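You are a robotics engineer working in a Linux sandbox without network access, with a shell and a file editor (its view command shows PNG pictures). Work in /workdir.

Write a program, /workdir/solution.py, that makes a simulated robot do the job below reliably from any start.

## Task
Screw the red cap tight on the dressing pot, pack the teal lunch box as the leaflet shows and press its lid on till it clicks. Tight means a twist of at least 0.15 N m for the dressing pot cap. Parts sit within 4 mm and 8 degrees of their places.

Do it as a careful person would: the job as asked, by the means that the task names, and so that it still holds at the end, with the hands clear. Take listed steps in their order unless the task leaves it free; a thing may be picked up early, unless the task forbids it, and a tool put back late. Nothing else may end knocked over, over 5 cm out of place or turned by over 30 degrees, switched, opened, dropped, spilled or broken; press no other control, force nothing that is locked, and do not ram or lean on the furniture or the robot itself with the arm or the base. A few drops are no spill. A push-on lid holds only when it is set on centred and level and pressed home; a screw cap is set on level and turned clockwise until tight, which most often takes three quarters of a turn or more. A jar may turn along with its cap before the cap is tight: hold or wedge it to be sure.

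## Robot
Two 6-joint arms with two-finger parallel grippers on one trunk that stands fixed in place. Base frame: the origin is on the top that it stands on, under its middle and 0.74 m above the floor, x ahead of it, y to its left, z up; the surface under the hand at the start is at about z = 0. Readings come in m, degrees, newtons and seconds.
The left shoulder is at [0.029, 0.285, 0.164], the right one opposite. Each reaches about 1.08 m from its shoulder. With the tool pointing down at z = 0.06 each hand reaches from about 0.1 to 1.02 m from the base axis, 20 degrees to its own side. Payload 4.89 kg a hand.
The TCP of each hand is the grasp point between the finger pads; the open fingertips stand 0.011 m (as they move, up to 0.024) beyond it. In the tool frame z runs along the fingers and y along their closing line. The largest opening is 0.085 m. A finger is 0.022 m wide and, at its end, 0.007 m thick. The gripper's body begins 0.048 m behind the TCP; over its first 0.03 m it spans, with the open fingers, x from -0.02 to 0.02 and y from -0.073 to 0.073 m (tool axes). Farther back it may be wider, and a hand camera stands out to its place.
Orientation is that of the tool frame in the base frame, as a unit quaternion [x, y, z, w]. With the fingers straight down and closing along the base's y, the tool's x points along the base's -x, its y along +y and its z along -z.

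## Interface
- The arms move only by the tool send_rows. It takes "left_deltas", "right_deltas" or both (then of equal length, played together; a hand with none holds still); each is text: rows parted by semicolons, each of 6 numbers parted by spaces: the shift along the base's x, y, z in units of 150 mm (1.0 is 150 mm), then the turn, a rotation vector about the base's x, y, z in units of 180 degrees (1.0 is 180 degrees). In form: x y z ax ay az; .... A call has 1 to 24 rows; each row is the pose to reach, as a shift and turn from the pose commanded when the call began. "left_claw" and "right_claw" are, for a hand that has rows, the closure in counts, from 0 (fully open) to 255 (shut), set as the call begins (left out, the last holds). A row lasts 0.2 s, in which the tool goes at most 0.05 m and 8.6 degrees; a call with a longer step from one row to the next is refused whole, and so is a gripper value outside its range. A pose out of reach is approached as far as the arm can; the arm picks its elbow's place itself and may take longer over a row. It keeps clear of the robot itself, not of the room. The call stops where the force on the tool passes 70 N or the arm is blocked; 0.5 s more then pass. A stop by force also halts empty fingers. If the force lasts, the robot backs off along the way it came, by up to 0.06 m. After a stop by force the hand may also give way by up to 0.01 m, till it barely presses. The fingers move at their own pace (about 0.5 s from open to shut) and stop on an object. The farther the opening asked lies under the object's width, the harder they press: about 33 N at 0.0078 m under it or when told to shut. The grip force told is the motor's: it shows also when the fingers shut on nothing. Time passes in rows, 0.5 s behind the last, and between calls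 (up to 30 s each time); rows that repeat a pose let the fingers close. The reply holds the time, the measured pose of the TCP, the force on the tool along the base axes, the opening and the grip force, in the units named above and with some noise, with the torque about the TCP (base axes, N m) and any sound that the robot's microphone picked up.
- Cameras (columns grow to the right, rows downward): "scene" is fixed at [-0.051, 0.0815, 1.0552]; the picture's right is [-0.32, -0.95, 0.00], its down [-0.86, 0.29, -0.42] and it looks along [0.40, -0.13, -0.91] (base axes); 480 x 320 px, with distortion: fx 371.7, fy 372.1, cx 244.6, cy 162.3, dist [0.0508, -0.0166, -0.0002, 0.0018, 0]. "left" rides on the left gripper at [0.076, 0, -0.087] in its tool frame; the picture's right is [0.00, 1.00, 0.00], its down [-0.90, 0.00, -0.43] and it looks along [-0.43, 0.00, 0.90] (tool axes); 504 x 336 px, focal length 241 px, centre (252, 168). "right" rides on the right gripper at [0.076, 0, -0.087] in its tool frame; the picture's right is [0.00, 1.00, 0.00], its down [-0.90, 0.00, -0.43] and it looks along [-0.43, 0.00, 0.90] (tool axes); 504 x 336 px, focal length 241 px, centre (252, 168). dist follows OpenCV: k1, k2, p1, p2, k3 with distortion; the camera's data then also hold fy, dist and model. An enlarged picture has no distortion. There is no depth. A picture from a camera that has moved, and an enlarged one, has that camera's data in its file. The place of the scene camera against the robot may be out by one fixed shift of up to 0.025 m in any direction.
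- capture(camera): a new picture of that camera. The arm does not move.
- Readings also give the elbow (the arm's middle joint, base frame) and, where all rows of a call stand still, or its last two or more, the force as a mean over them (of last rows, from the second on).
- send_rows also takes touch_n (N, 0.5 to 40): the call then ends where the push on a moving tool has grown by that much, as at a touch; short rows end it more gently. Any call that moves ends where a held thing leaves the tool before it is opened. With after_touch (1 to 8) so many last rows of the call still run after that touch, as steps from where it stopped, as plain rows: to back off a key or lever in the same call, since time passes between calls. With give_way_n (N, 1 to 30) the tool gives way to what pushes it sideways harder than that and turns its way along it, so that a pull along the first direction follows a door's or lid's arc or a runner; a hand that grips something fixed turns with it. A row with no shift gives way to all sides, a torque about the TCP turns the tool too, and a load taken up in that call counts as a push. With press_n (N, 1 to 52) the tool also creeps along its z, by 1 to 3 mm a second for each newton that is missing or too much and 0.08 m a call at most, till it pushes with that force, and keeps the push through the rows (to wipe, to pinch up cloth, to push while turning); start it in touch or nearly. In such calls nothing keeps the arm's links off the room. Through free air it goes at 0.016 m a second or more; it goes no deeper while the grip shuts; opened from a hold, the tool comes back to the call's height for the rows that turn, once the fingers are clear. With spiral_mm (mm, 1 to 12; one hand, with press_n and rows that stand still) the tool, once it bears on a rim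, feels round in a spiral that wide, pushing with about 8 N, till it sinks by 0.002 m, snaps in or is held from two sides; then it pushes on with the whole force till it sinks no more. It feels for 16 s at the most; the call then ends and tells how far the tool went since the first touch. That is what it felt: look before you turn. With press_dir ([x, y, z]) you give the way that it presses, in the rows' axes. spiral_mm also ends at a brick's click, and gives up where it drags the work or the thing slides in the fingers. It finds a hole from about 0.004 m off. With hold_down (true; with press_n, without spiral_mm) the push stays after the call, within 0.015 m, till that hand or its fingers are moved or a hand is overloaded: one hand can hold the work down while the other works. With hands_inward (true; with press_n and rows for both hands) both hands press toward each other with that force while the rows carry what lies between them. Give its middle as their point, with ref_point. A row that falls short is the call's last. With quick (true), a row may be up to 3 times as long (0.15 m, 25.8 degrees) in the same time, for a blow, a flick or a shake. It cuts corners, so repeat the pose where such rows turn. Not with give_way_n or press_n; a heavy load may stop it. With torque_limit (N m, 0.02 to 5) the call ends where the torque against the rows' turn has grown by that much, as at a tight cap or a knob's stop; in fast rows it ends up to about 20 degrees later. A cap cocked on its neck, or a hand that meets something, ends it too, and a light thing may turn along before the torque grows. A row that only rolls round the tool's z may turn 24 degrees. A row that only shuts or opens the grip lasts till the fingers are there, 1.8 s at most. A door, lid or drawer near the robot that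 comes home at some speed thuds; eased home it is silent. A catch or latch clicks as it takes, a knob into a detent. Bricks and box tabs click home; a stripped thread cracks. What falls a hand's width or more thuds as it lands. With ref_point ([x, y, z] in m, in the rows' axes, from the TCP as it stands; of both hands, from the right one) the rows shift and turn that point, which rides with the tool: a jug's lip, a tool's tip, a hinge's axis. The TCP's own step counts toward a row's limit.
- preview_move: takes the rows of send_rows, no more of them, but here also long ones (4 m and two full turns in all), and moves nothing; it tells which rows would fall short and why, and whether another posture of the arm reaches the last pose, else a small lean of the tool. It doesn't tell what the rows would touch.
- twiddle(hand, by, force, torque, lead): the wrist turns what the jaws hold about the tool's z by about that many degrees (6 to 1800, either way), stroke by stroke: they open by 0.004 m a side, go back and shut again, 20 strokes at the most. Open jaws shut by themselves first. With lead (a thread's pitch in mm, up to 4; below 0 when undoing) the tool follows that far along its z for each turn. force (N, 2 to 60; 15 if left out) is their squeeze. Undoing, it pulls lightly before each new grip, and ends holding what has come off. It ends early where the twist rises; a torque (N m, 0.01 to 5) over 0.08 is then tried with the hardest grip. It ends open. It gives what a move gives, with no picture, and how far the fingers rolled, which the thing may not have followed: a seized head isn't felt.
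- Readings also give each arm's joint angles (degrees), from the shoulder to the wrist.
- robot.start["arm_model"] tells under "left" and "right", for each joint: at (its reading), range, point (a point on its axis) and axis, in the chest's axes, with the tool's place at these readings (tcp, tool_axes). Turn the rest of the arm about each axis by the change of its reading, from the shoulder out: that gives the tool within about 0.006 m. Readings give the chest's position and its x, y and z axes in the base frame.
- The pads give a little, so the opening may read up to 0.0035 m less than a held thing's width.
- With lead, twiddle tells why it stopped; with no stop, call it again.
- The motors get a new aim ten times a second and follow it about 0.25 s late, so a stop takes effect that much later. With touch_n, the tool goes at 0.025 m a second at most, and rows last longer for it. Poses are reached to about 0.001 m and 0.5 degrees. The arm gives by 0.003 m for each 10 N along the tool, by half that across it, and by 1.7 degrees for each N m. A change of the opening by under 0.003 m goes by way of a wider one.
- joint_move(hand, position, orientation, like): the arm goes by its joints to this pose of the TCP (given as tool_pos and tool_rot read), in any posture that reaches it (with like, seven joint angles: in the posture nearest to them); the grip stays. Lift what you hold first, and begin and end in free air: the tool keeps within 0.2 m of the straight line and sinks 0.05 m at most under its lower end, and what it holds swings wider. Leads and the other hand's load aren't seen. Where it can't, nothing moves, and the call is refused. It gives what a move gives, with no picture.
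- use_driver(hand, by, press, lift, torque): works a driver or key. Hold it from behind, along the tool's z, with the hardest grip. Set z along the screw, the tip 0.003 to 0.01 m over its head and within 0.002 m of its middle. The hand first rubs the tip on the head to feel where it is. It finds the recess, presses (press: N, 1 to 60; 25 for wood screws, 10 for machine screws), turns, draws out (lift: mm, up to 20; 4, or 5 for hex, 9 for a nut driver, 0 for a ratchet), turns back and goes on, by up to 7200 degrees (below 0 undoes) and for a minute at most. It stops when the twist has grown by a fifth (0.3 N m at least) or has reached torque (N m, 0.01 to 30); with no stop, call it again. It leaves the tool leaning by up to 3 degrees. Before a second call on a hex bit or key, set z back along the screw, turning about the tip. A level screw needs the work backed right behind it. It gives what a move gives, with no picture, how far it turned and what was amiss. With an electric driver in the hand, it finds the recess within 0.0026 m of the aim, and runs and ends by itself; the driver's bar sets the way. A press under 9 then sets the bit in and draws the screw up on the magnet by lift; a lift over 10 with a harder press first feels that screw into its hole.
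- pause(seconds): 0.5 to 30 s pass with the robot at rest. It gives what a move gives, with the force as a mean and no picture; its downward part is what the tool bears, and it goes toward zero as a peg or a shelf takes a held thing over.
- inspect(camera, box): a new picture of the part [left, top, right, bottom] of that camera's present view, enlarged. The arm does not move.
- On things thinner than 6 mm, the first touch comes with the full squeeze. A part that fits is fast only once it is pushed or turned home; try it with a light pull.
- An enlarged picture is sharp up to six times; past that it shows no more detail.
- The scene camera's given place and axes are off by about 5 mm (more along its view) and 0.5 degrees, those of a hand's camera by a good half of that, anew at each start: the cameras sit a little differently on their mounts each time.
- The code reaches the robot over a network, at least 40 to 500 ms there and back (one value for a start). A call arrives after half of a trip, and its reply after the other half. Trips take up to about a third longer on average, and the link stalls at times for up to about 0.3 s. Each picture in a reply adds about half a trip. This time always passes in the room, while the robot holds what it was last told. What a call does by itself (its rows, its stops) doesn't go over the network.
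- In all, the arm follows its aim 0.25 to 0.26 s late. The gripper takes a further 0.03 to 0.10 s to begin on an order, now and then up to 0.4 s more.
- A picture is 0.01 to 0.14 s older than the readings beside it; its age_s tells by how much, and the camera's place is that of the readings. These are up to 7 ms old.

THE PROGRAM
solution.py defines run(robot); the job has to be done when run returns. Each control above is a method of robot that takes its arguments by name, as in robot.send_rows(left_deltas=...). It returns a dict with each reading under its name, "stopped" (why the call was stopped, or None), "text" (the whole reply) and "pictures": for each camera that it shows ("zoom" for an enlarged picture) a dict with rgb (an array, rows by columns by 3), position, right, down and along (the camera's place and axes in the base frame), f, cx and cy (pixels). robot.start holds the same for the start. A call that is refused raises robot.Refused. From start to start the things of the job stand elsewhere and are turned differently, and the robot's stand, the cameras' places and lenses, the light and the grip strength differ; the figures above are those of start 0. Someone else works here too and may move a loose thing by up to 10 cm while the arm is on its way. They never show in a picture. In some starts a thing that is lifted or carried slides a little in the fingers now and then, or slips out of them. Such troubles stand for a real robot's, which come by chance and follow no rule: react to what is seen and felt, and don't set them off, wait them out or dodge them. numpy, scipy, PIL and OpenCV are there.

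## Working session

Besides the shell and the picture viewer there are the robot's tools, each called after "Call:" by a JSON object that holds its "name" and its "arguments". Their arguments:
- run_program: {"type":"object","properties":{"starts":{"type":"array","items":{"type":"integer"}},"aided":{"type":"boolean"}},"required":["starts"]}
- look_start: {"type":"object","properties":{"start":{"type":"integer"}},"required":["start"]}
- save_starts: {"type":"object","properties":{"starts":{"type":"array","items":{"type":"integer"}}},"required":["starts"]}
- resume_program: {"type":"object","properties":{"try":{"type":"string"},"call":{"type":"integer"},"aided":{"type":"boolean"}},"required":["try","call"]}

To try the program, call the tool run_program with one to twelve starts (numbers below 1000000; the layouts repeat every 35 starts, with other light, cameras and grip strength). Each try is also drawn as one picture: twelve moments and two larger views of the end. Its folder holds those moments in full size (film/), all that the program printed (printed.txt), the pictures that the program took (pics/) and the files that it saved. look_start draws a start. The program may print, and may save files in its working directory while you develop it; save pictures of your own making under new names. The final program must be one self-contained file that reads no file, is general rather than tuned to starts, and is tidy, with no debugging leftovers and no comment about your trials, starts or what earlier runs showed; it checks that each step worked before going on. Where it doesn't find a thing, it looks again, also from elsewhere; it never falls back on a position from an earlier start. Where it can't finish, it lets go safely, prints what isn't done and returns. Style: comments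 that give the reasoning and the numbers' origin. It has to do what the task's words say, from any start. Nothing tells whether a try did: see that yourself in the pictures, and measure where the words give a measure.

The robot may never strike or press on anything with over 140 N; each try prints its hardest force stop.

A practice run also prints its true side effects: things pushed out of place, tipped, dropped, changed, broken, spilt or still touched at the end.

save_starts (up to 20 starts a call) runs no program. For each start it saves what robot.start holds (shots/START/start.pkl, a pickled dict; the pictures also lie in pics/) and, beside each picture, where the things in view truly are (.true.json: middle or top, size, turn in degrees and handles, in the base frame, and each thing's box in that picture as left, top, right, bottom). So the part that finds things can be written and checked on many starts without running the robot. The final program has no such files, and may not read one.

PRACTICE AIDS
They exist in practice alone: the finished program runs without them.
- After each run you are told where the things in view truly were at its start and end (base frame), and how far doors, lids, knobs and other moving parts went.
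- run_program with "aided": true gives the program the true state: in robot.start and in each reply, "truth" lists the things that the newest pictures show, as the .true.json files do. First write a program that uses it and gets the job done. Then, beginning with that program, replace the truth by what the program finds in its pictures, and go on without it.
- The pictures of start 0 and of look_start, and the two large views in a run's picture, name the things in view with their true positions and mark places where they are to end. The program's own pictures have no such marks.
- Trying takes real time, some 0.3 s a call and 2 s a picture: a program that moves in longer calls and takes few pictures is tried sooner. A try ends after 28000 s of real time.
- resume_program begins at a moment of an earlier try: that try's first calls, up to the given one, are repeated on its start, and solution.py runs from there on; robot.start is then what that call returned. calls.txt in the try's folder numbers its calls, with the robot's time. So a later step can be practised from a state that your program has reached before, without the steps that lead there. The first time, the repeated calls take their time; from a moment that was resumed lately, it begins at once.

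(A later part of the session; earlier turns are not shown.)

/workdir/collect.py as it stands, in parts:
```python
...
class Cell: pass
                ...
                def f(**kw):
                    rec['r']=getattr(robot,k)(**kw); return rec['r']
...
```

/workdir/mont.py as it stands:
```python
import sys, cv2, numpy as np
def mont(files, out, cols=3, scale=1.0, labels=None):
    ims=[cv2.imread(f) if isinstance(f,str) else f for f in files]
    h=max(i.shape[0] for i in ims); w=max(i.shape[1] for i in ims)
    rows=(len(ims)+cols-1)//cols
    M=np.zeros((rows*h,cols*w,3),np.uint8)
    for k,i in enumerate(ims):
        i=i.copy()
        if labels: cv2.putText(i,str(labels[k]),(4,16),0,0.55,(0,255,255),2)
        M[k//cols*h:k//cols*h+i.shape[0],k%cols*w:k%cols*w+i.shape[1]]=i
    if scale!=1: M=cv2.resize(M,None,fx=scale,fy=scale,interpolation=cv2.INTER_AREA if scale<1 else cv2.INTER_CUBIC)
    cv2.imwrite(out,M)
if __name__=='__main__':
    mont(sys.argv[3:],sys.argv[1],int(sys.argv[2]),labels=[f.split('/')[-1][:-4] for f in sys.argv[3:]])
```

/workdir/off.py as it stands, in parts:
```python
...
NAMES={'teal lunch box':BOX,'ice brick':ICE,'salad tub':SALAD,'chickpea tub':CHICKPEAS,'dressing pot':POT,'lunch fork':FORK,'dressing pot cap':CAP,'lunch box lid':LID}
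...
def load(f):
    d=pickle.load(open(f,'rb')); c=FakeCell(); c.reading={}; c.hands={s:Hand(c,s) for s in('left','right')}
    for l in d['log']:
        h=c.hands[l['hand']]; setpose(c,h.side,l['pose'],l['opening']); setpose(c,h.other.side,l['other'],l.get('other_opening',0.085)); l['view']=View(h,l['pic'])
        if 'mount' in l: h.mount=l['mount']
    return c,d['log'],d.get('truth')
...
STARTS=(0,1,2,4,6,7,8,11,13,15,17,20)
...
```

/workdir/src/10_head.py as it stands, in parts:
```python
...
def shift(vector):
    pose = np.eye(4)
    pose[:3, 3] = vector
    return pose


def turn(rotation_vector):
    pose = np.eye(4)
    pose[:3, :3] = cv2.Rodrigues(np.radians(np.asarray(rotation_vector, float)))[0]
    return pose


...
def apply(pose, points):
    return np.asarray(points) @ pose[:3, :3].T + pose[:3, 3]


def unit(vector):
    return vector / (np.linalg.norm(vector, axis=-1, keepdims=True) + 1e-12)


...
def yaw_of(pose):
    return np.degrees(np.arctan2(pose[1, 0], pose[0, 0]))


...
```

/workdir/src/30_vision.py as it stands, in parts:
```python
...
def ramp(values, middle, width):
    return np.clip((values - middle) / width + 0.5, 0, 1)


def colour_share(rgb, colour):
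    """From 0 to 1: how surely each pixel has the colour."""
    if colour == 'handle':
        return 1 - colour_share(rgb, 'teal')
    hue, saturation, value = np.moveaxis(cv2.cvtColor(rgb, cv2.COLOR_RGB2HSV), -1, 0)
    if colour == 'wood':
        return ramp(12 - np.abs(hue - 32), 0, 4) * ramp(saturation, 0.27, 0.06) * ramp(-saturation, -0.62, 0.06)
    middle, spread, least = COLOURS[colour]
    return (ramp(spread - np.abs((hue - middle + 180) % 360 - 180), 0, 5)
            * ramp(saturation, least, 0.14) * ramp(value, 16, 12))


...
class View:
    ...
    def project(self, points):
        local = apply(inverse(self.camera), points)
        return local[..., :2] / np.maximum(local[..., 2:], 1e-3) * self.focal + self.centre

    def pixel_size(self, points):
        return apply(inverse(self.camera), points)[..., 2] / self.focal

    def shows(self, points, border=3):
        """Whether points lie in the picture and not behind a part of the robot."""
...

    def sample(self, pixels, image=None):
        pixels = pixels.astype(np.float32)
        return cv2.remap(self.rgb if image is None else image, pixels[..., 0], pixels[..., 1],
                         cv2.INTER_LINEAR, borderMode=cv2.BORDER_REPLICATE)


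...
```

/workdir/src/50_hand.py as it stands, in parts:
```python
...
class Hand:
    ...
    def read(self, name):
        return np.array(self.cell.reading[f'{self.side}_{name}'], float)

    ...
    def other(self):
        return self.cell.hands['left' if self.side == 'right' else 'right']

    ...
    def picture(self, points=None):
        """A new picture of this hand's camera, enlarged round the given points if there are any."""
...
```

View /workdir/v/a.png

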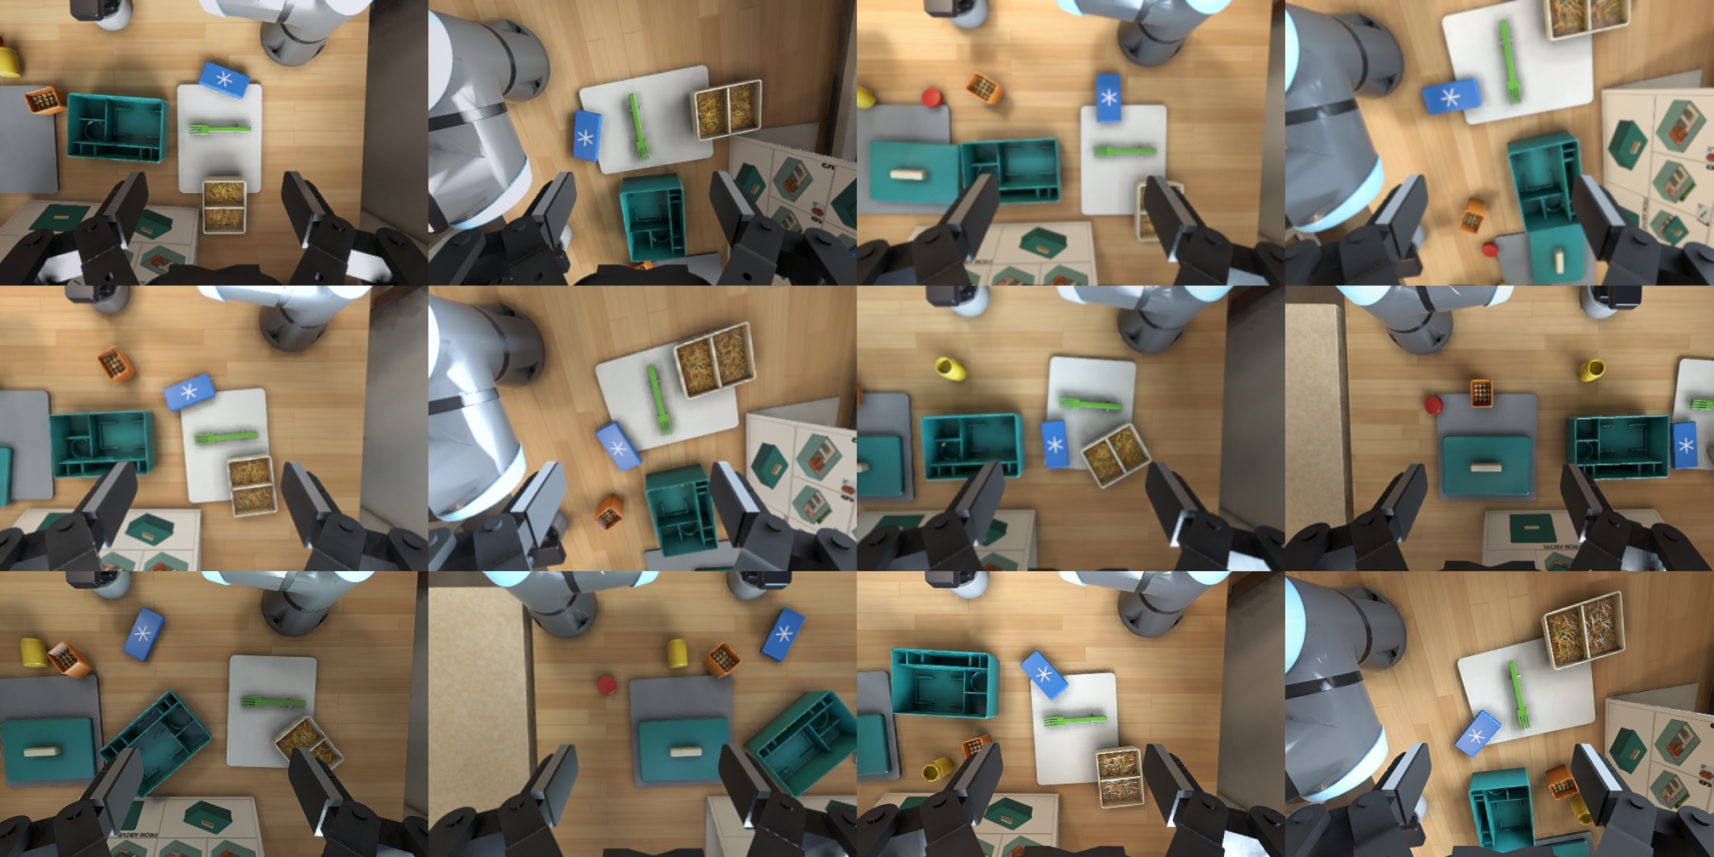

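```bash
cd /workdir && grep -hE "grey|white" v/starts.txt | awk '{$1=$1};1' | sed -E 's/.*\] (\[[^]]*\]).*/\1/' | sort | uniq -c; grep -h grey v/starts.txt | awk '{print $5,$6,$(NF-1)}' | sort | uniq -c | tr '\n' ';'
cat > src/20_parts.py <<'EOF'
# ---------------------------------------------------------------------------------------------
# The things on the table.  Each has its origin in the middle of its underside, z up and x along
# its length.  The sizes were measured in calibrated pictures from many sides.

def rounded_block(length, width, bottom, top, corner, bevel=0.001, middle=0.0):
    """Points on a block with round corners and edges; a cylinder if the corners meet."""
    points = []
    steps = 13 if 2 * corner > 0.9 * width else 5
    for quarter, (sx, sy) in enumerate(((1, 1), (-1, 1), (-1, -1), (1, -1))):
        for around, up in itertools.product(np.radians(np.linspace(0, 90, steps) + 90 * quarter),
                                            np.radians([0, 45, 90])):
            radius, rise = corner - bevel + bevel * np.cos(up), bevel * (np.sin(up) - 1)
            x = middle + sx * (length / 2 - corner) + radius * np.cos(around)
            y = sy * (width / 2 - corner) + radius * np.sin(around)
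            points += [[x, y, top + rise], [x, y, bottom - rise]]
    return np.array(points)


def cylinder(diameter, bottom, top):
    return rounded_block(diameter, diameter, bottom, top, diameter / 2, 0.0012)


class Part:
    """A rigid thing as the cameras see it.

    pieces: (colour, points) of convex pieces whose outline shows against other colours.
    ridges: (start, end) of the tops of thin walls, which show as bright lines.
    turns: in how many turns about z it looks the same; 0 for a round thing.
    trusted_above: lower down, the outline is lost in the table's mirror image.
    pattern: its look from above at pattern_height, as rectangles (weight, length, width, x of
    the middle) laid over each other.  Its colour fills those of positive weight, not the others.
    """

    def __init__(self, name, size, colour, pieces=(), ridges=(), turns=2, trusted_above=-1.0,
                 pattern=None, pattern_height=None):
        self.name, self.size, self.colour = name, np.array(size), colour
        self.pieces, self.ridges = list(pieces), np.array(ridges, float)
        self.turns, self.trusted_above = turns, trusted_above
        self.pattern = pattern or [(-1, size[0] + 0.03, size[1] + 0.03, 0), (1, size[0], size[1], 0)]
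        self.pattern_height = size[2] / 2 + 0.004 if pattern_height is None else pattern_height
        self.middle = Z * size[2] / 2
        self.corners = np.array(list(itertools.product((-0.5, 0.5), (-0.5, 0.5), (0, 1)))) * self.size
        self.hull = np.vstack([points for _, points in self.pieces]) if self.pieces else self.corners
        radius = min(min(size) / 2, 0.02)
        axes = [np.linspace(-half, half, int(np.ceil(half / 0.012)) + 1) for half in self.size / 2 - radius]
        self.balls = np.array([[*(centre + self.middle), radius] for centre in itertools.product(*axes)])


WALL = 0.003
BOX = Part('lunch box', (0.200, 0.135, 0.066), 'teal',
           [('teal', rounded_block(0.2003, 0.1353, 0.004, 0.066, 0.006))],
           ridges=[[[-0.09, 0.03725, 0.054], [0.09, 0.03725, 0.054]]], turns=1, trusted_above=0.06,
           pattern=[(-1, 0.224, 0.159, 0), (1, 0.200, 0.135, 0), (0, 0.186, 0.121, 0)], pattern_height=0.066)
ICE = Part('ice brick', (0.110, 0.055, 0.016), 'blue',
           [('blue', rounded_block(0.110, 0.055, 0, 0.016, 0.004, 0.0035))])
# Cream hardly shows against the white board, so the salad tub is known by its rim and divider.
SALAD = Part('salad tub', (0.127, 0.097, 0.040), 'bright',
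             ridges=[[[-0.056, side * 0.047, 0.040], [0.056, side * 0.047, 0.040]] for side in (-1, 1)]
             + [[[x, -0.041, 0.040], [x, 0.041, 0.040]] for x in (-0.062, 0, 0.062)],
             pattern=[(1, 0.129, 0.099, 0)] + [(weight, 0.056 - inset, 0.088 - inset, x) for x in (-0.031, 0.031)
                                               for weight, inset in ((-1, 0), (0, 0.016))], pattern_height=0.046)
POT = Part('dressing pot', (0.042, 0.042, 0.056), 'yellow',
           [('yellow', cylinder(0.042, 0, 0.0467)), ('yellow', cylinder(0.037, 0.040, 0.056))], turns=0)
CAP = Part('cap', (0.044, 0.044, 0.014), 'red', [('red', cylinder(0.044, 0, 0.014))], turns=0)
CAP_SEAT = 0.047        # height of the tight cap's lower edge on the pot
CAPPED_POT = Part('capped dressing pot', (0.044, 0.044, CAP_SEAT + 0.014), 'red',
                  [('yellow', cylinder(0.042, 0, CAP_SEAT)), ('red', cylinder(0.044, CAP_SEAT, CAP_SEAT + 0.014))],
                  turns=0, pattern_height=0.05)
CHICKPEAS = Part('chickpea tub', (0.058, 0.046, 0.056), 'orange',
                 [('orange', np.vstack([rounded_block(0.053, 0.041, 0, 0.004, 0.005, 0.002),
                                        rounded_block(0.058, 0.046, 0.052, 0.056, 0.005, 0.002)]))])
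FORK = Part('fork', (0.145, 0.022, 0.008), 'green',
            [('green', rounded_block(0.104, 0.012, 0, 0.008, 0.002, 0.002, middle=-0.0205)),
             ('green', rounded_block(0.046, 0.022, 0, 0.008, 0.002, 0.002, middle=0.0495))], turns=1,
            pattern=[(-1, 0.165, 0.040, 0), (1, 0.145, 0.014, 0), (1, 0.046, 0.022, 0.0495)], pattern_height=0.02)
LID_TOP = 0.014
LID = Part('lid', (0.208, 0.142, 0.036), 'teal',
           [('teal', rounded_block(0.208, 0.142, 0, LID_TOP, 0.009, 0.0035)),
            ('handle', rounded_block(0.070, 0.016, LID_TOP - 0.002, 0.036, 0.003, 0.003))],
           pattern=[(-1, 0.232, 0.166, 0), (1, 0.208, 0.142, 0), (-12, 0.070, 0.016, 0)], pattern_height=0.025)

BOARD_TOP = 0.008
BOARDS = [Part('grey board', (0.260, 0.240, BOARD_TOP), 'grey'), Part('white board', (0.260, 0.200, BOARD_TOP), 'grey')]
# The leaflet stands across the far side and leans back; its origin is the middle of its foot.
LEAFLET = Part('leaflet', (0.006, 0.420, 0.320), 'grey', pattern_height=0.003,
               pattern=[(-1, 0.07, 0.49, 0), (1, 0.035, 0.425, 0.0175)])
LEAFLET_LEAN = 33
EOF
python - <<'EOF'
s=open('/workdir/src/30_vision.py').read()
s=s.replace("""    if colour == 'wood':
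        return ramp(12 - np.abs(hue - 32), 0, 4) * ramp(saturation, 0.27, 0.06) * ramp(-saturation, -0.62, 0.06)
""","""    if colour == 'bright':      # cream stands out most in blue
        light = np.log(rgb[..., 2] + 10)
        return ramp(light - cv2.GaussianBlur(light, (0, 0), 6), 0, 0.8)
    if colour == 'grey':        # here wood counts against it, and other colours may lie on top
        wood = ramp(14 - np.abs(hue - 32), 0, 4) * ramp(saturation, 0.31, 0.06)
        return (1 + ramp(-saturation, -0.28, 0.08) - wood) / 2
""")
open('/workdir/src/30_vision.py','w').write(s)
EOF
cat > src/35_spot.py <<'EOF'
# A map of the table for the search, in cells of 2.5 mm.
CELL = 0.0025
MAP = np.stack(np.meshgrid(np.arange(0, 288) * CELL - 0.04, np.arange(-280, 280) * CELL, indexing='ij'), -1)


def colour_map(views, colour, height, blocks=()):
    """The colour's share on a level plane, from -0.5 to 0.5; 0 where no view shows the plane."""
    points = np.dstack([MAP, np.full(MAP.shape[:2], height)])
    total, count = np.zeros(MAP.shape[:2], np.float32), np.zeros(MAP.shape[:2], np.float32)
    for view in views:
        coarse = points[2::4, 2::4].reshape(-1, 3)
        shown = view.shows(coarse)
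        for pose, part in blocks:
            shown &= ~view.covers(part, pose, coarse)
        shown = np.kron(shown.reshape(len(MAP) // 4, -1), np.ones((4, 4), np.float32))
        total += shown * (view.sample(view.project(points), colour_share(view.rgb, colour)) - 0.5)
        count += shown
    return total / np.maximum(count, 1)


def spot(part, views, yaws=None, blocks=(), within=None):
    """Where the part's pattern best matches the views: (score up to 1, level pose), best first."""
    shares = colour_map(views, part.colour, part.pattern_height, blocks)
    if yaws is None:
        yaws = np.arange(0, 360 / part.turns, 6 if part.size[0] > 0.1 else 15) if part.turns else [0]
    reach = int(max(np.hypot(length + 2 * abs(x), width) for _, length, width, x in part.pattern) / 2 / CELL) + 1
    offsets = np.stack(np.meshgrid(*[np.arange(-reach, reach + 1) * CELL] * 2, indexing='ij'), -1)
    scores = []
    for yaw in yaws:
        local = offsets @ turn(Z * yaw)[:2, :2]
        weights = np.zeros(local.shape[:2])
        for weight, length, width, x in part.pattern:
            inside = ramp((np.array([length, width]) / 2 - np.abs(local - [x, 0])).min(-1), 0, CELL)
            weights += inside * (weight - weights)
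        weights /= np.where(weights > 0, weights.clip(0).sum(), (-weights).clip(0).sum())
        scores.append(cv2.filter2D(shares, -1, weights, borderType=cv2.BORDER_CONSTANT))
    best, turned = np.max(scores, 0), np.argmax(scores, 0)
    if within is not None:
        best[np.linalg.norm(MAP - within[0][:2], axis=-1) > within[1]] = -1
    found = []
    for _ in range(3):
        cell = np.unravel_index(best.argmax(), best.shape)
        found.append((best[cell], shift([*MAP[cell], 0]) @ turn(Z * yaws[turned[cell]])))
        best[np.linalg.norm(MAP - MAP[cell], axis=-1) < 0.05] = -1
    return found


EOF
python - <<'EOF'
s=open('/workdir/src/30_vision.py').read()
s=s.replace("""    def sample(self, pixels, image=None):""","""    def covers(self, part, pose, points, margin=2):
        \"\"\"Whether points fall within the part's outline in the picture.\"\"\"
        corners = apply(pose, part.hull)
        corners = corners[self.pixel_size(corners) > 0]
        if len(corners) < 3:
            return np.zeros(len(points), bool)
        outline = cv2.convexHull(self.project(corners).astype(np.float32))[:, 0]
        outward = unit((np.roll(outline, -1, 0) - outline)[:, ::-1] * [1, -1])
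        return (self.project(points) @ outward.T - (outline * outward).sum(1) < margin).all(1)

    def sample(self, pixels, image=None):""")
s=s.replace("        pixels = pixels.astype(np.float32)\n        return cv2.remap","        pixels = pixels.clip(-10, 1000).astype(np.float32)\n        return cv2.remap")
open('/workdir/src/30_vision.py','w').write(s)
EOF
cat > t_spot.py <<'EOF'
exec(open('off.py').read())
np.set_printoptions(linewidth=250,suppress=True)
import re
TR={};cur=None
for line in open('v/starts.txt'):
    if line[0]!=' ': cur=TR.setdefault(int(line.split()[0]),{})
    else:
        m=re.match(r'\s+(.*?) (\[.*?\]) (\[.*?\]) (\S+) (\S+)',line); cur[m[1].strip()]=(eval(m[2]),float(m[4]))
N=dict(NAMES); N.update({'grey lunch box b':BOARDS[0],'white lunch box':BOARDS[1],'lunch box leafle':LEAFLET})
R={}
for i in STARTS:
    c,L,tr=load(f'data/c{i}.pkl'); vs=[l['view'] for l in L if l['name']=='survey']; t0=time.time()
    blocks=[]
    for n,p in sorted(N.items(),key=lambda x:x[1] is not LEAFLET):
        if p is LEAFLET: f=spot(p,vs,np.arange(-6,7,2),within=([0.5,0],0.25)); blocks=[(f[0][1]@turn(Y*LEAFLET_LEAN),LEAFLET)]
        elif p in BOARDS: f=spot(p,vs,np.arange(-15,16,3),blocks,within=([0.33,-0.3 if p is BOARDS[0] else 0.3],0.25))
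        else: f=spot(p,vs,None,blocks)
        t=TR[i].get(n) or next(((v['centre'],v['yaw']) for k,v in tr.items() if k.startswith(n)),None)
        ctr=np.array(t[0][:2])-([0.096,0] if p is LEAFLET else 0); per=360/p.turns if p.turns else 1e-6
        dy=(yaw_of(f[0][1])-t[1]-(90 if p is LEAFLET or p in BOARDS else 0)+per/2)%per-per/2
        R.setdefault(p.name,[]).append(f"{np.linalg.norm(f[0][1][:2,3]-ctr)*1000:.0f}/{dy:.0f}({f[0][0]:.2f},{f[1][0]:.2f})")
print(time.time()-t0)
for k,v in R.items(): print(k[:8].ljust(8),' '.join(v))
EOF
python t_spot.py
```

```text
     19 [0.2, 0.26, 0.016]
     22 [0.24, 0.26, 0.008]
      1 [0.304, -0.336, -91.0;      1 [0.306, -0.215, -90.0;      1 [0.306, -0.265, -90.0;      1 [0.31, -0.227, -92.0;      1 [0.348, -0.301, -92.0;      1 [0.353, -0.164, -87.0;      1 [0.354, -0.301, -86.0;      1 [0.355, -0.36, -92.0;      1 [0.356, -0.149, -87.0;      4 [0.356, -0.165, -90.0;      3 [0.356, -0.265, -90.0;      1 [0.356, -0.269, -89.0;      2 [0.356, -0.315, -90.0;      2 [0.356, -0.365, -90.0;      1 [0.359, -0.361, -89.0;8.272027730941772
leaflet  8/1(0.48,0.43) 3/0(0.58,0.44) 5/0(0.67,0.56) 1/0(0.63,0.50) 4/0(0.52,0.39) 4/0(0.65,0.51) 8/-1(0.56,0.47) 4/2(0.57,0.44) 8/1(0.55,0.42) 0/0(0.53,0.44) 5/0(0.63,0.48) 2/0(0.56,0.43)
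lunch bo 11/178(0.56,0.44) 3/-180(0.60,0.37) 2/177(0.59,0.47) 1/-177(0.52,0.49) 5/177(0.64,0.40) 1/-177(0.61,0.50) 1/179(0.64,0.53) 253/31(0.44,0.34) 3/178(0.57,0.45) 1/3(0.57,0.42) 6/1(0.47,0.46) 1/3(0.66,0.46)
ice bric 18/-3(0.73,0.31) 1/0(0.75,0.35) 3/-1(0.87,0.38) 4/0(0.78,0.33) 2/3(0.67,0.30) 2/2(0.74,0.30) 2/-2(0.80,0.33) 3/-1(0.72,0.32) 5/0(0.64,0.28) 1/-2(0.74,0.35) 4/2(0.73,0.31) 3/-1(0.71,0.31)
salad tu 12/-2(0.27,0.25) 5/-2(0.42,0.40) 3/-1(0.30,0.21) 3/0(0.49,0.30) 2/-2(0.52,0.36) 2/3(0.36,0.28) 5/1(0.41,0.31) 1/-1(0.47,0.31) 3/0(0.57,0.32) 2/0(0.34,0.23) 4/2(0.48,0.32) 1/-1(0.52,0.35)
chickpea 17/86(0.38,0.31) 18/8(0.43,0.28) 24/-74(0.42,0.36) 21/-77(0.37,0.28) 18/-17(0.41,0.33) 8/84(0.39,0.28) 15/-20(0.42,0.28) 9/-89(0.41,0.27) 7/-1(0.41,0.29) 25/-60(0.51,0.41) 15/-11(0.31,0.27) 19/-16(0.46,0.34)
dressing 6/0(0.72,0.24) 2/0(0.51,0.28) 2/-0(0.67,0.29) 559/-0(0.27,0.25) 1/-0(0.72,0.24) 4/-0(0.73,0.28) 2/-0(0.45,0.26) 7/0(0.62,0.27) 5/0(0.46,0.28) 4/-0(0.76,0.28) 9/0(0.60,0.26) 3/0(0.49,0.24)
fork     5/0(0.69,0.39) 2/-1(0.78,0.42) 5/-1(0.78,0.41) 3/0(0.81,0.41) 2/1(0.79,0.45) 2/1(0.79,0.42) 6/0(0.75,0.41) 4/0(0.65,0.39) 6/-2(0.76,0.46) 5/0(0.75,0.41) 5/2(0.75,0.42) 5/2(0.74,0.42)
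cap      2/0(0.82,0.30) 4/0(0.83,0.29) 1/-0(0.80,0.29) 4/-0(0.84,0.28) 3/-0(0.83,0.27) 2/-0(0.78,0.30) 1/0(0.85,0.27) 3/0(0.75,0.30) 4/0(0.73,0.30) 2/-0(0.71,0.29) 2/-0(0.75,0.29) 1/0(0.83,0.27)
lid      1/3(0.87,0.38) 4/2(0.84,0.34) 2/3(0.81,0.38) 1/1(0.91,0.35) 2/1(0.84,0.34) 2/2(0.88,0.34) 3/2(0.88,0.36) 3/0(0.82,0.33) 2/0(0.84,0.39) 2/2(0.71,0.36) 2/3(0.77,0.34) 1/2(0.89,0.35)
grey boa 1/0(0.60,0.48) 4/0(0.56,0.42) 3/0(0.61,0.44) 1/1(0.66,0.41) 1/0(0.58,0.42) 3/0(0.51,0.43) 2/2(0.66,0.49) 2/0(0.58,0.40) 5/0(0.60,0.39) 4/-1(0.63,0.45) 1/-3(0.60,0.41) 2/2(0.59,0.42)
white bo 3/0(0.73,0.53) 4/-1(0.70,0.55) 2/-1(0.67,0.51) 3/0(0.59,0.47) 1/1(0.57,0.50) 2/1(0.72,0.45) 4/0(0.68,0.50) 3/3(0.64,0.51) 1/1(0.54,0.44) 1/0(0.70,0.48) 3/2(0.71,0.48) 1/-1(0.72,0.52)
```

```bash
cd /workdir && cat > src/35_spot.py <<'EOF'
CELL = 0.0025       # of the maps of the table that are searched
WHOLE_TABLE = ([0.32, 0.0], [0.36, 0.70])


def colour_map(views, colour, points, covers):
    """The colour's share at a level grid of points; its mean share where no view shows them."""
    total, count = np.zeros(points.shape[:2], np.float32), np.zeros(points.shape[:2], np.float32)
    coarse = points[2::4, 2::4].reshape(-1, 3)
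    for view in views:
        shown = view.shows(coarse)
        for part, pose in covers:
            shown &= ~view.covers(part, pose, coarse)
        shown = np.kron(shown.reshape(len(points) // 4, -1), np.ones((4, 4), np.float32))
        total += shown * view.sample(view.project(points), colour_share(view.rgb, colour))
        count += shown
    return (total - count * total.sum() / max(count.sum(), 1)) / np.maximum(count, 1)


def spot(part, views, area=WHOLE_TABLE, covers=(), yaws=None):
    """Where, with its middle in an area (middle, half sizes), the part's pattern best matches the
    views: three times (score up to 1, level pose).  The (part, pose) in covers are blanked out."""
    reach = int(max(np.hypot(length + 2 * abs(x), width) for _, length, width, x in part.pattern) / 2 / CELL) + 1
    counts = (np.array(area[1]) / CELL + reach).astype(int) // 2 * 2 + 2
    grid = np.stack(np.meshgrid(*[np.arange(-n, n) * CELL for n in counts], indexing='ij'), -1)
    shares = colour_map(views, part.colour, np.insert(grid + area[0], 2, part.pattern_height, axis=2), covers)
    if yaws is None:
        yaws = np.arange(0, 360 / part.turns, 6 if part.size[0] > 0.1 else 15) if part.turns else [0]
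    offsets = np.stack(np.meshgrid(*[np.arange(-reach, reach + 1) * CELL] * 2, indexing='ij'), -1)
    scores = []
    for yaw in yaws:
        local = offsets @ turn(Z * yaw)[:2, :2]
        weights = np.zeros(local.shape[:2])
        for weight, length, width, x in part.pattern:
            inside = ramp((np.array([length, width]) / 2 - np.abs(local - [x, 0])).min(-1), 0, CELL)
            weights += inside * (weight - weights)
        weights /= np.where(weights > 0, weights.clip(0).sum(), (-weights).clip(0).sum())
        scores.append(cv2.filter2D(shares, -1, weights, borderType=cv2.BORDER_CONSTANT))
    best, turned = np.max(scores, 0), np.argmax(scores, 0)
    best[(np.abs(grid) > area[1]).any(-1)] = -1
    found = []
    for _ in range(3):
        cell = np.unravel_index(best.argmax(), best.shape)
        found.append((best[cell], shift([*(grid[cell] + area[0]), 0]) @ turn(Z * yaws[turned[cell]])))
        best[np.linalg.norm(grid - grid[cell], axis=-1) < 0.05] = -1
    return found


EOF
python - <<'EOF'
s=open('/workdir/t_spot.py').read()
s=s.replace("for n,p in sorted(N.items(),key=lambda x:x[1] is not LEAFLET):","for n,p in sorted(N.items(),key=lambda x:(x[1] is not LEAFLET,x[1] is not LID)):")
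s=s.replace("f=spot(p,vs,np.arange(-6,7,2),within=([0.5,0],0.25)); blocks=[(f[0][1]@turn(Y*LEAFLET_LEAN),LEAFLET)]","f=spot(p,vs,([0.5,0],[0.1,0.25]),yaws=np.arange(-6,7,2)); blocks=[(LEAFLET,f[0][1]@turn(Y*LEAFLET_LEAN))]")
s=s.replace("f=spot(p,vs,np.arange(-15,16,3),blocks,within=([0.33,-0.3 if p is BOARDS[0] else 0.3],0.25))","f=spot(p,vs,([0.33,-0.3 if p is BOARDS[0] else 0.3],[0.2,0.25]),blocks,np.arange(-15,16,3))")
s=s.replace("else: f=spot(p,vs,None,blocks)","else: f=spot(p,vs,covers=blocks+([(LID,lid)] if p is BOX else []))\n        if p is LID: lid=shift(Z*0.008)@f[0][1]")
open('/workdir/t_spot.py','w').write(s)
EOF
python t_spot.py; grep -A10 "^4 " v/starts.txt | grep pot
```

```text
16.118183851242065
leaflet  8/1(0.48,0.43) 3/0(0.59,0.45) 5/0(0.67,0.57) 3/0(0.62,0.49) 4/0(0.52,0.39) 4/0(0.66,0.52) 8/-1(0.57,0.48) 4/2(0.59,0.46) 7/-1(0.56,0.42) 0/0(0.53,0.44) 5/0(0.64,0.49) 2/0(0.57,0.44)
lid      1/-3(0.88,0.36) 4/2(0.84,0.34) 2/-3(0.82,0.34) 1/1(0.91,0.35) 2/1(0.86,0.34) 2/2(0.89,0.34) 3/2(0.88,0.35) 3/0(0.82,0.33) 2/0(0.84,0.35) 2/2(0.73,0.36) 5/3(0.78,0.35) 1/2(0.89,0.35)
lunch bo 11/178(0.56,0.37) 3/-180(0.60,0.24) 2/177(0.59,0.51) 1/-177(0.52,0.26) 5/177(0.64,0.38) 1/-177(0.61,0.40) 1/179(0.64,0.27) 11/7(0.37,0.25) 3/178(0.57,0.39) 1/3(0.57,0.29) 4/1(0.50,0.26) 1/3(0.66,0.43)
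ice bric 15/3(0.73,0.31) 1/0(0.76,0.35) 3/-1(0.87,0.38) 4/0(0.78,0.34) 1/3(0.67,0.30) 2/2(0.74,0.31) 2/-2(0.80,0.33) 3/-1(0.72,0.32) 5/0(0.64,0.27) 1/-2(0.74,0.34) 4/2(0.73,0.31) 3/-1(0.71,0.31)
salad tu 10/-2(0.27,0.24) 5/-2(0.42,0.40) 2/-1(0.31,0.23) 3/0(0.49,0.30) 2/-2(0.52,0.36) 2/3(0.36,0.28) 5/1(0.41,0.31) 1/-1(0.47,0.31) 3/0(0.57,0.32) 2/0(0.34,0.23) 4/2(0.48,0.33) 1/-1(0.52,0.35)
chickpea 17/86(0.38,0.31) 18/8(0.43,0.28) 24/-74(0.42,0.36) 21/-77(0.36,0.30) 18/-17(0.41,0.33) 8/84(0.38,0.23) 13/-5(0.44,0.18) 9/-89(0.42,0.21) 7/-1(0.41,0.05) 25/-60(0.52,0.42) 15/-11(0.31,0.22) 19/-16(0.45,0.36)
dressing 6/0(0.72,0.19) 2/0(0.51,0.06) 2/-0(0.67,0.03) 559/-0(0.27,0.23) 1/-0(0.72,0.06) 4/-0(0.73,0.11) 3/-0(0.45,0.04) 7/0(0.62,0.27) 5/0(0.46,0.25) 4/-0(0.76,0.06) 9/0(0.61,0.14) 5/0(0.58,0.06)
fork     5/0(0.69,0.39) 2/-1(0.78,0.42) 5/-1(0.78,0.41) 3/0(0.81,0.41) 2/1(0.79,0.45) 2/1(0.79,0.42) 6/0(0.75,0.41) 4/0(0.65,0.39) 6/-2(0.76,0.46) 5/0(0.75,0.41) 5/2(0.75,0.42) 5/2(0.74,0.42)
cap      2/0(0.82,0.00) 4/0(0.83,0.00) 1/-0(0.80,0.00) 4/-0(0.84,0.00) 3/-0(0.83,0.00) 1/-0(0.79,0.01) 1/0(0.85,0.00) 3/0(0.75,0.00) 4/0(0.73,0.00) 2/-0(0.70,0.00) 2/-0(0.75,0.00) 1/0(0.83,0.00)
grey boa 1/0(0.59,0.47) 4/0(0.57,0.42) 3/0(0.62,0.44) 1/1(0.67,0.42) 2/0(0.59,0.44) 3/0(0.52,0.44) 2/-1(0.66,0.49) 2/0(0.58,0.40) 3/0(0.60,0.39) 4/-1(0.66,0.47) 1/-3(0.61,0.42) 2/2(0.59,0.42)
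white bo 3/0(0.73,0.53) 4/-1(0.71,0.56) 2/-1(0.69,0.52) 3/0(0.59,0.47) 1/1(0.57,0.50) 2/1(0.72,0.45) 4/0(0.69,0.51) 3/3(0.64,0.52) 1/1(0.54,0.46) 1/0(0.70,0.48) 0/-1(0.72,0.50) 1/-1(0.72,0.52)
     dressing pot [0.006, -0.256, 0.028] [0.042, 0.042, 0.056] 148.0 0
     dressing pot cap [0.228, -0.338, 0.015] [0.044, 0.044, 0.014] 63.0 0
```

```bash
cd /workdir; ls; wc -l src/*; cat src/10_head.py src/20_parts.py
```

```text
__pycache__
collect.py
data
dev.py
e1.py
e2.py
e3.py
exp_base.py
fit0.py
fit1.py
fit2.py
fit3.py
fit4.py
mont.py
off.py
pics
room.py
runs
shots
showc.py
solution.py
src
start0
t_box.py
t_col.py
t_fit.py
t_kin.py
t_self.py
t_self2.py
t_shape.py
t_show.py
t_spot.py
t_x.py
v
   86 src/10_head.py
   87 src/20_parts.py
  260 src/30_vision.py
   47 src/35_spot.py
  119 src/40_body.py
  236 src/50_hand.py
  835 total
"""Cap the dressing pot, pack the teal lunch box as its leaflet shows and click the lid on.

The hand cameras do all the seeing.  Each part is found by its colour, and its pose is measured
by fitting the outline of its known shape to enlarged pictures.  The cells of the box leave about
1 mm of play, so a part is measured once more in the fingers, right over the box, before it goes in.

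Lengths are in metres, angles in degrees and forces in newtons.  A pose is a 4 x 4 matrix, in the
base frame unless said otherwise.
"""
import itertools

import cv2
import numpy as np
from scipy import ndimage
from scipy.optimize import least_squares
from scipy.spatial.transform import Rotation

X, Y, Z = np.eye(3)


class Trouble(Exception):
    """A step did not work; the caller looks again and tries anew."""


# ---------------------------------------------------------------------------------------------
# Poses

def shift(vector):
    pose = np.eye(4)
    pose[:3, 3] = vector
    return pose


def turn(rotation_vector):
    pose = np.eye(4)
    pose[:3, :3] = cv2.Rodrigues(np.radians(np.asarray(rotation_vector, float)))[0]
    return pose


def inverse(pose):
    return np.linalg.inv(pose)


def apply(pose, points):
    return np.asarray(points) @ pose[:3, :3].T + pose[:3, 3]


def unit(vector):
    return vector / (np.linalg.norm(vector, axis=-1, keepdims=True) + 1e-12)


def turn_between(start, end):
    """The rotation vector, about the base's axes, that takes one pose's axes to the other's."""
    return Rotation.from_matrix(end[:3, :3] @ start[:3, :3].T).as_rotvec(degrees=True)


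def gap(start, end):
    """How far two poses lie apart: (distance, angle)."""
    return np.linalg.norm(end[:3, 3] - start[:3, 3]), np.linalg.norm(turn_between(start, end))


def angle_between(a, b):
    return np.degrees(np.arccos(np.clip(unit(a) @ unit(b), -1, 1)))


def tilt_of(pose):
    return angle_between(pose[:3, 2], Z)


def yaw_of(pose):
    return np.degrees(np.arctan2(pose[1, 0], pose[0, 0]))


def blend(start, end, share):
    """The pose at a share of the straight way from start to end."""
    pose = turn(turn_between(start, end) * share) @ start
    pose[:3, 3] = start[:3, 3] + (end[:3, 3] - start[:3, 3]) * share
    return pose


def pointing_down(point, yaw, lean=0.0):
    """A tool pose, fingers down.  At yaw 0 they close along y, with the camera on the -x side;
    a lean above 0 swings the gripper's body away from the camera's side."""
    return shift(point) @ turn(Z * yaw) @ turn(Y * (180 + lean))


# ---------------------------------------------------------------------------------------------
# The things on the table.  Each has its origin in the middle of its underside, z up and x along
# its length.  The sizes were measured in calibrated pictures from many sides.

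def rounded_block(length, width, bottom, top, corner, bevel=0.001, middle=0.0):
    """Points on a block with round corners and edges; a cylinder if the corners meet."""
    points = []
    steps = 13 if 2 * corner > 0.9 * width else 5
    for quarter, (sx, sy) in enumerate(((1, 1), (-1, 1), (-1, -1), (1, -1))):
        for around, up in itertools.product(np.radians(np.linspace(0, 90, steps) + 90 * quarter),
                                            np.radians([0, 45, 90])):
            radius, rise = corner - bevel + bevel * np.cos(up), bevel * (np.sin(up) - 1)
            x = middle + sx * (length / 2 - corner) + radius * np.cos(around)
            y = sy * (width / 2 - corner) + radius * np.sin(around)
            points += [[x, y, top + rise], [x, y, bottom - rise]]
    return np.array(points)


def cylinder(diameter, bottom, top):
    return rounded_block(diameter, diameter, bottom, top, diameter / 2, 0.0012)


class Part:
    """A rigid thing as the cameras see it.

    pieces: (colour, points) of convex pieces whose outline shows against other colours.
    ridges: (start, end) of the tops of thin walls, which show as bright lines.
    turns: in how many turns about z it looks the same; 0 for a round thing.
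    trusted_above: lower down, the outline is lost in the table's mirror image.
    pattern: its look from above at pattern_height, as rectangles (weight, length, width, x of
    the middle) laid over each other.  Its colour fills those of positive weight, not the others.
    """

    def __init__(self, name, size, colour, pieces=(), ridges=(), turns=2, trusted_above=-1.0,
                 pattern=None, pattern_height=None):
        self.name, self.size, self.colour = name, np.array(size), colour
        self.pieces, self.ridges = list(pieces), np.array(ridges, float)
        self.turns, self.trusted_above = turns, trusted_above
        self.pattern = pattern or [(-1, size[0] + 0.03, size[1] + 0.03, 0), (1, size[0], size[1], 0)]
        self.pattern_height = size[2] / 2 + 0.004 if pattern_height is None else pattern_height
        self.middle = Z * size[2] / 2
        self.corners = np.array(list(itertools.product((-0.5, 0.5), (-0.5, 0.5), (0, 1)))) * self.size
        self.hull = np.vstack([points for _, points in self.pieces]) if self.pieces else self.corners
        radius = min(min(size) / 2, 0.02)
        axes = [np.linspace(-half, half, int(np.ceil(half / 0.012)) + 1) for half in self.size / 2 - radius]
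        self.balls = np.array([[*(centre + self.middle), radius] for centre in itertools.product(*axes)])


WALL = 0.003
BOX = Part('lunch box', (0.200, 0.135, 0.066), 'teal',
           [('teal', rounded_block(0.2003, 0.1353, 0.004, 0.066, 0.006))],
           ridges=[[[-0.09, 0.03725, 0.054], [0.09, 0.03725, 0.054]]], turns=1, trusted_above=0.06,
           pattern=[(-1, 0.224, 0.159, 0), (1, 0.200, 0.135, 0), (0, 0.186, 0.121, 0)], pattern_height=0.066)
ICE = Part('ice brick', (0.110, 0.055, 0.016), 'blue',
           [('blue', rounded_block(0.110, 0.055, 0, 0.016, 0.004, 0.0035))])
# Cream hardly shows against the white board, so the salad tub is known by its rim and divider.
SALAD = Part('salad tub', (0.127, 0.097, 0.040), 'bright',
             ridges=[[[-0.056, side * 0.047, 0.040], [0.056, side * 0.047, 0.040]] for side in (-1, 1)]
             + [[[x, -0.041, 0.040], [x, 0.041, 0.040]] for x in (-0.062, 0, 0.062)],
             pattern=[(1, 0.129, 0.099, 0)] + [(weight, 0.056 - inset, 0.088 - inset, x) for x in (-0.031, 0.031)
                                               for weight, inset in ((-1, 0), (0, 0.016))], pattern_height=0.046)
POT = Part('dressing pot', (0.042, 0.042, 0.056), 'yellow',
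           [('yellow', cylinder(0.042, 0, 0.0467)), ('yellow', cylinder(0.037, 0.040, 0.056))], turns=0)
CAP = Part('cap', (0.044, 0.044, 0.014), 'red', [('red', cylinder(0.044, 0, 0.014))], turns=0)
CAP_SEAT = 0.047        # height of the tight cap's lower edge on the pot
CAPPED_POT = Part('capped dressing pot', (0.044, 0.044, CAP_SEAT + 0.014), 'red',
                  [('yellow', cylinder(0.042, 0, CAP_SEAT)), ('red', cylinder(0.044, CAP_SEAT, CAP_SEAT + 0.014))],
                  turns=0, pattern_height=0.05)
CHICKPEAS = Part('chickpea tub', (0.058, 0.046, 0.056), 'orange',
                 [('orange', np.vstack([rounded_block(0.053, 0.041, 0, 0.004, 0.005, 0.002),
                                        rounded_block(0.058, 0.046, 0.052, 0.056, 0.005, 0.002)]))])
FORK = Part('fork', (0.145, 0.022, 0.008), 'green',
            [('green', rounded_block(0.104, 0.012, 0, 0.008, 0.002, 0.002, middle=-0.0205)),
             ('green', rounded_block(0.046, 0.022, 0, 0.008, 0.002, 0.002, middle=0.0495))], turns=1,
            pattern=[(-1, 0.165, 0.040, 0), (1, 0.145, 0.014, 0), (1, 0.046, 0.022, 0.0495)], pattern_height=0.02)
LID_TOP = 0.014
LID = Part('lid', (0.208, 0.142, 0.036), 'teal',
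           [('teal', rounded_block(0.208, 0.142, 0, LID_TOP, 0.009, 0.0035)),
            ('handle', rounded_block(0.070, 0.016, LID_TOP - 0.002, 0.036, 0.003, 0.003))],
           pattern=[(-1, 0.232, 0.166, 0), (1, 0.208, 0.142, 0), (-12, 0.070, 0.016, 0)], pattern_height=0.025)

BOARD_TOP = 0.008
BOARDS = [Part('grey board', (0.260, 0.240, BOARD_TOP), 'grey'), Part('white board', (0.260, 0.200, BOARD_TOP), 'grey')]
# The leaflet stands across the far side and leans back; its origin is the middle of its foot.
LEAFLET = Part('leaflet', (0.006, 0.420, 0.320), 'grey', pattern_height=0.003,
               pattern=[(-1, 0.07, 0.49, 0), (1, 0.035, 0.425, 0.0175)])
LEAFLET_LEAN = 33
```

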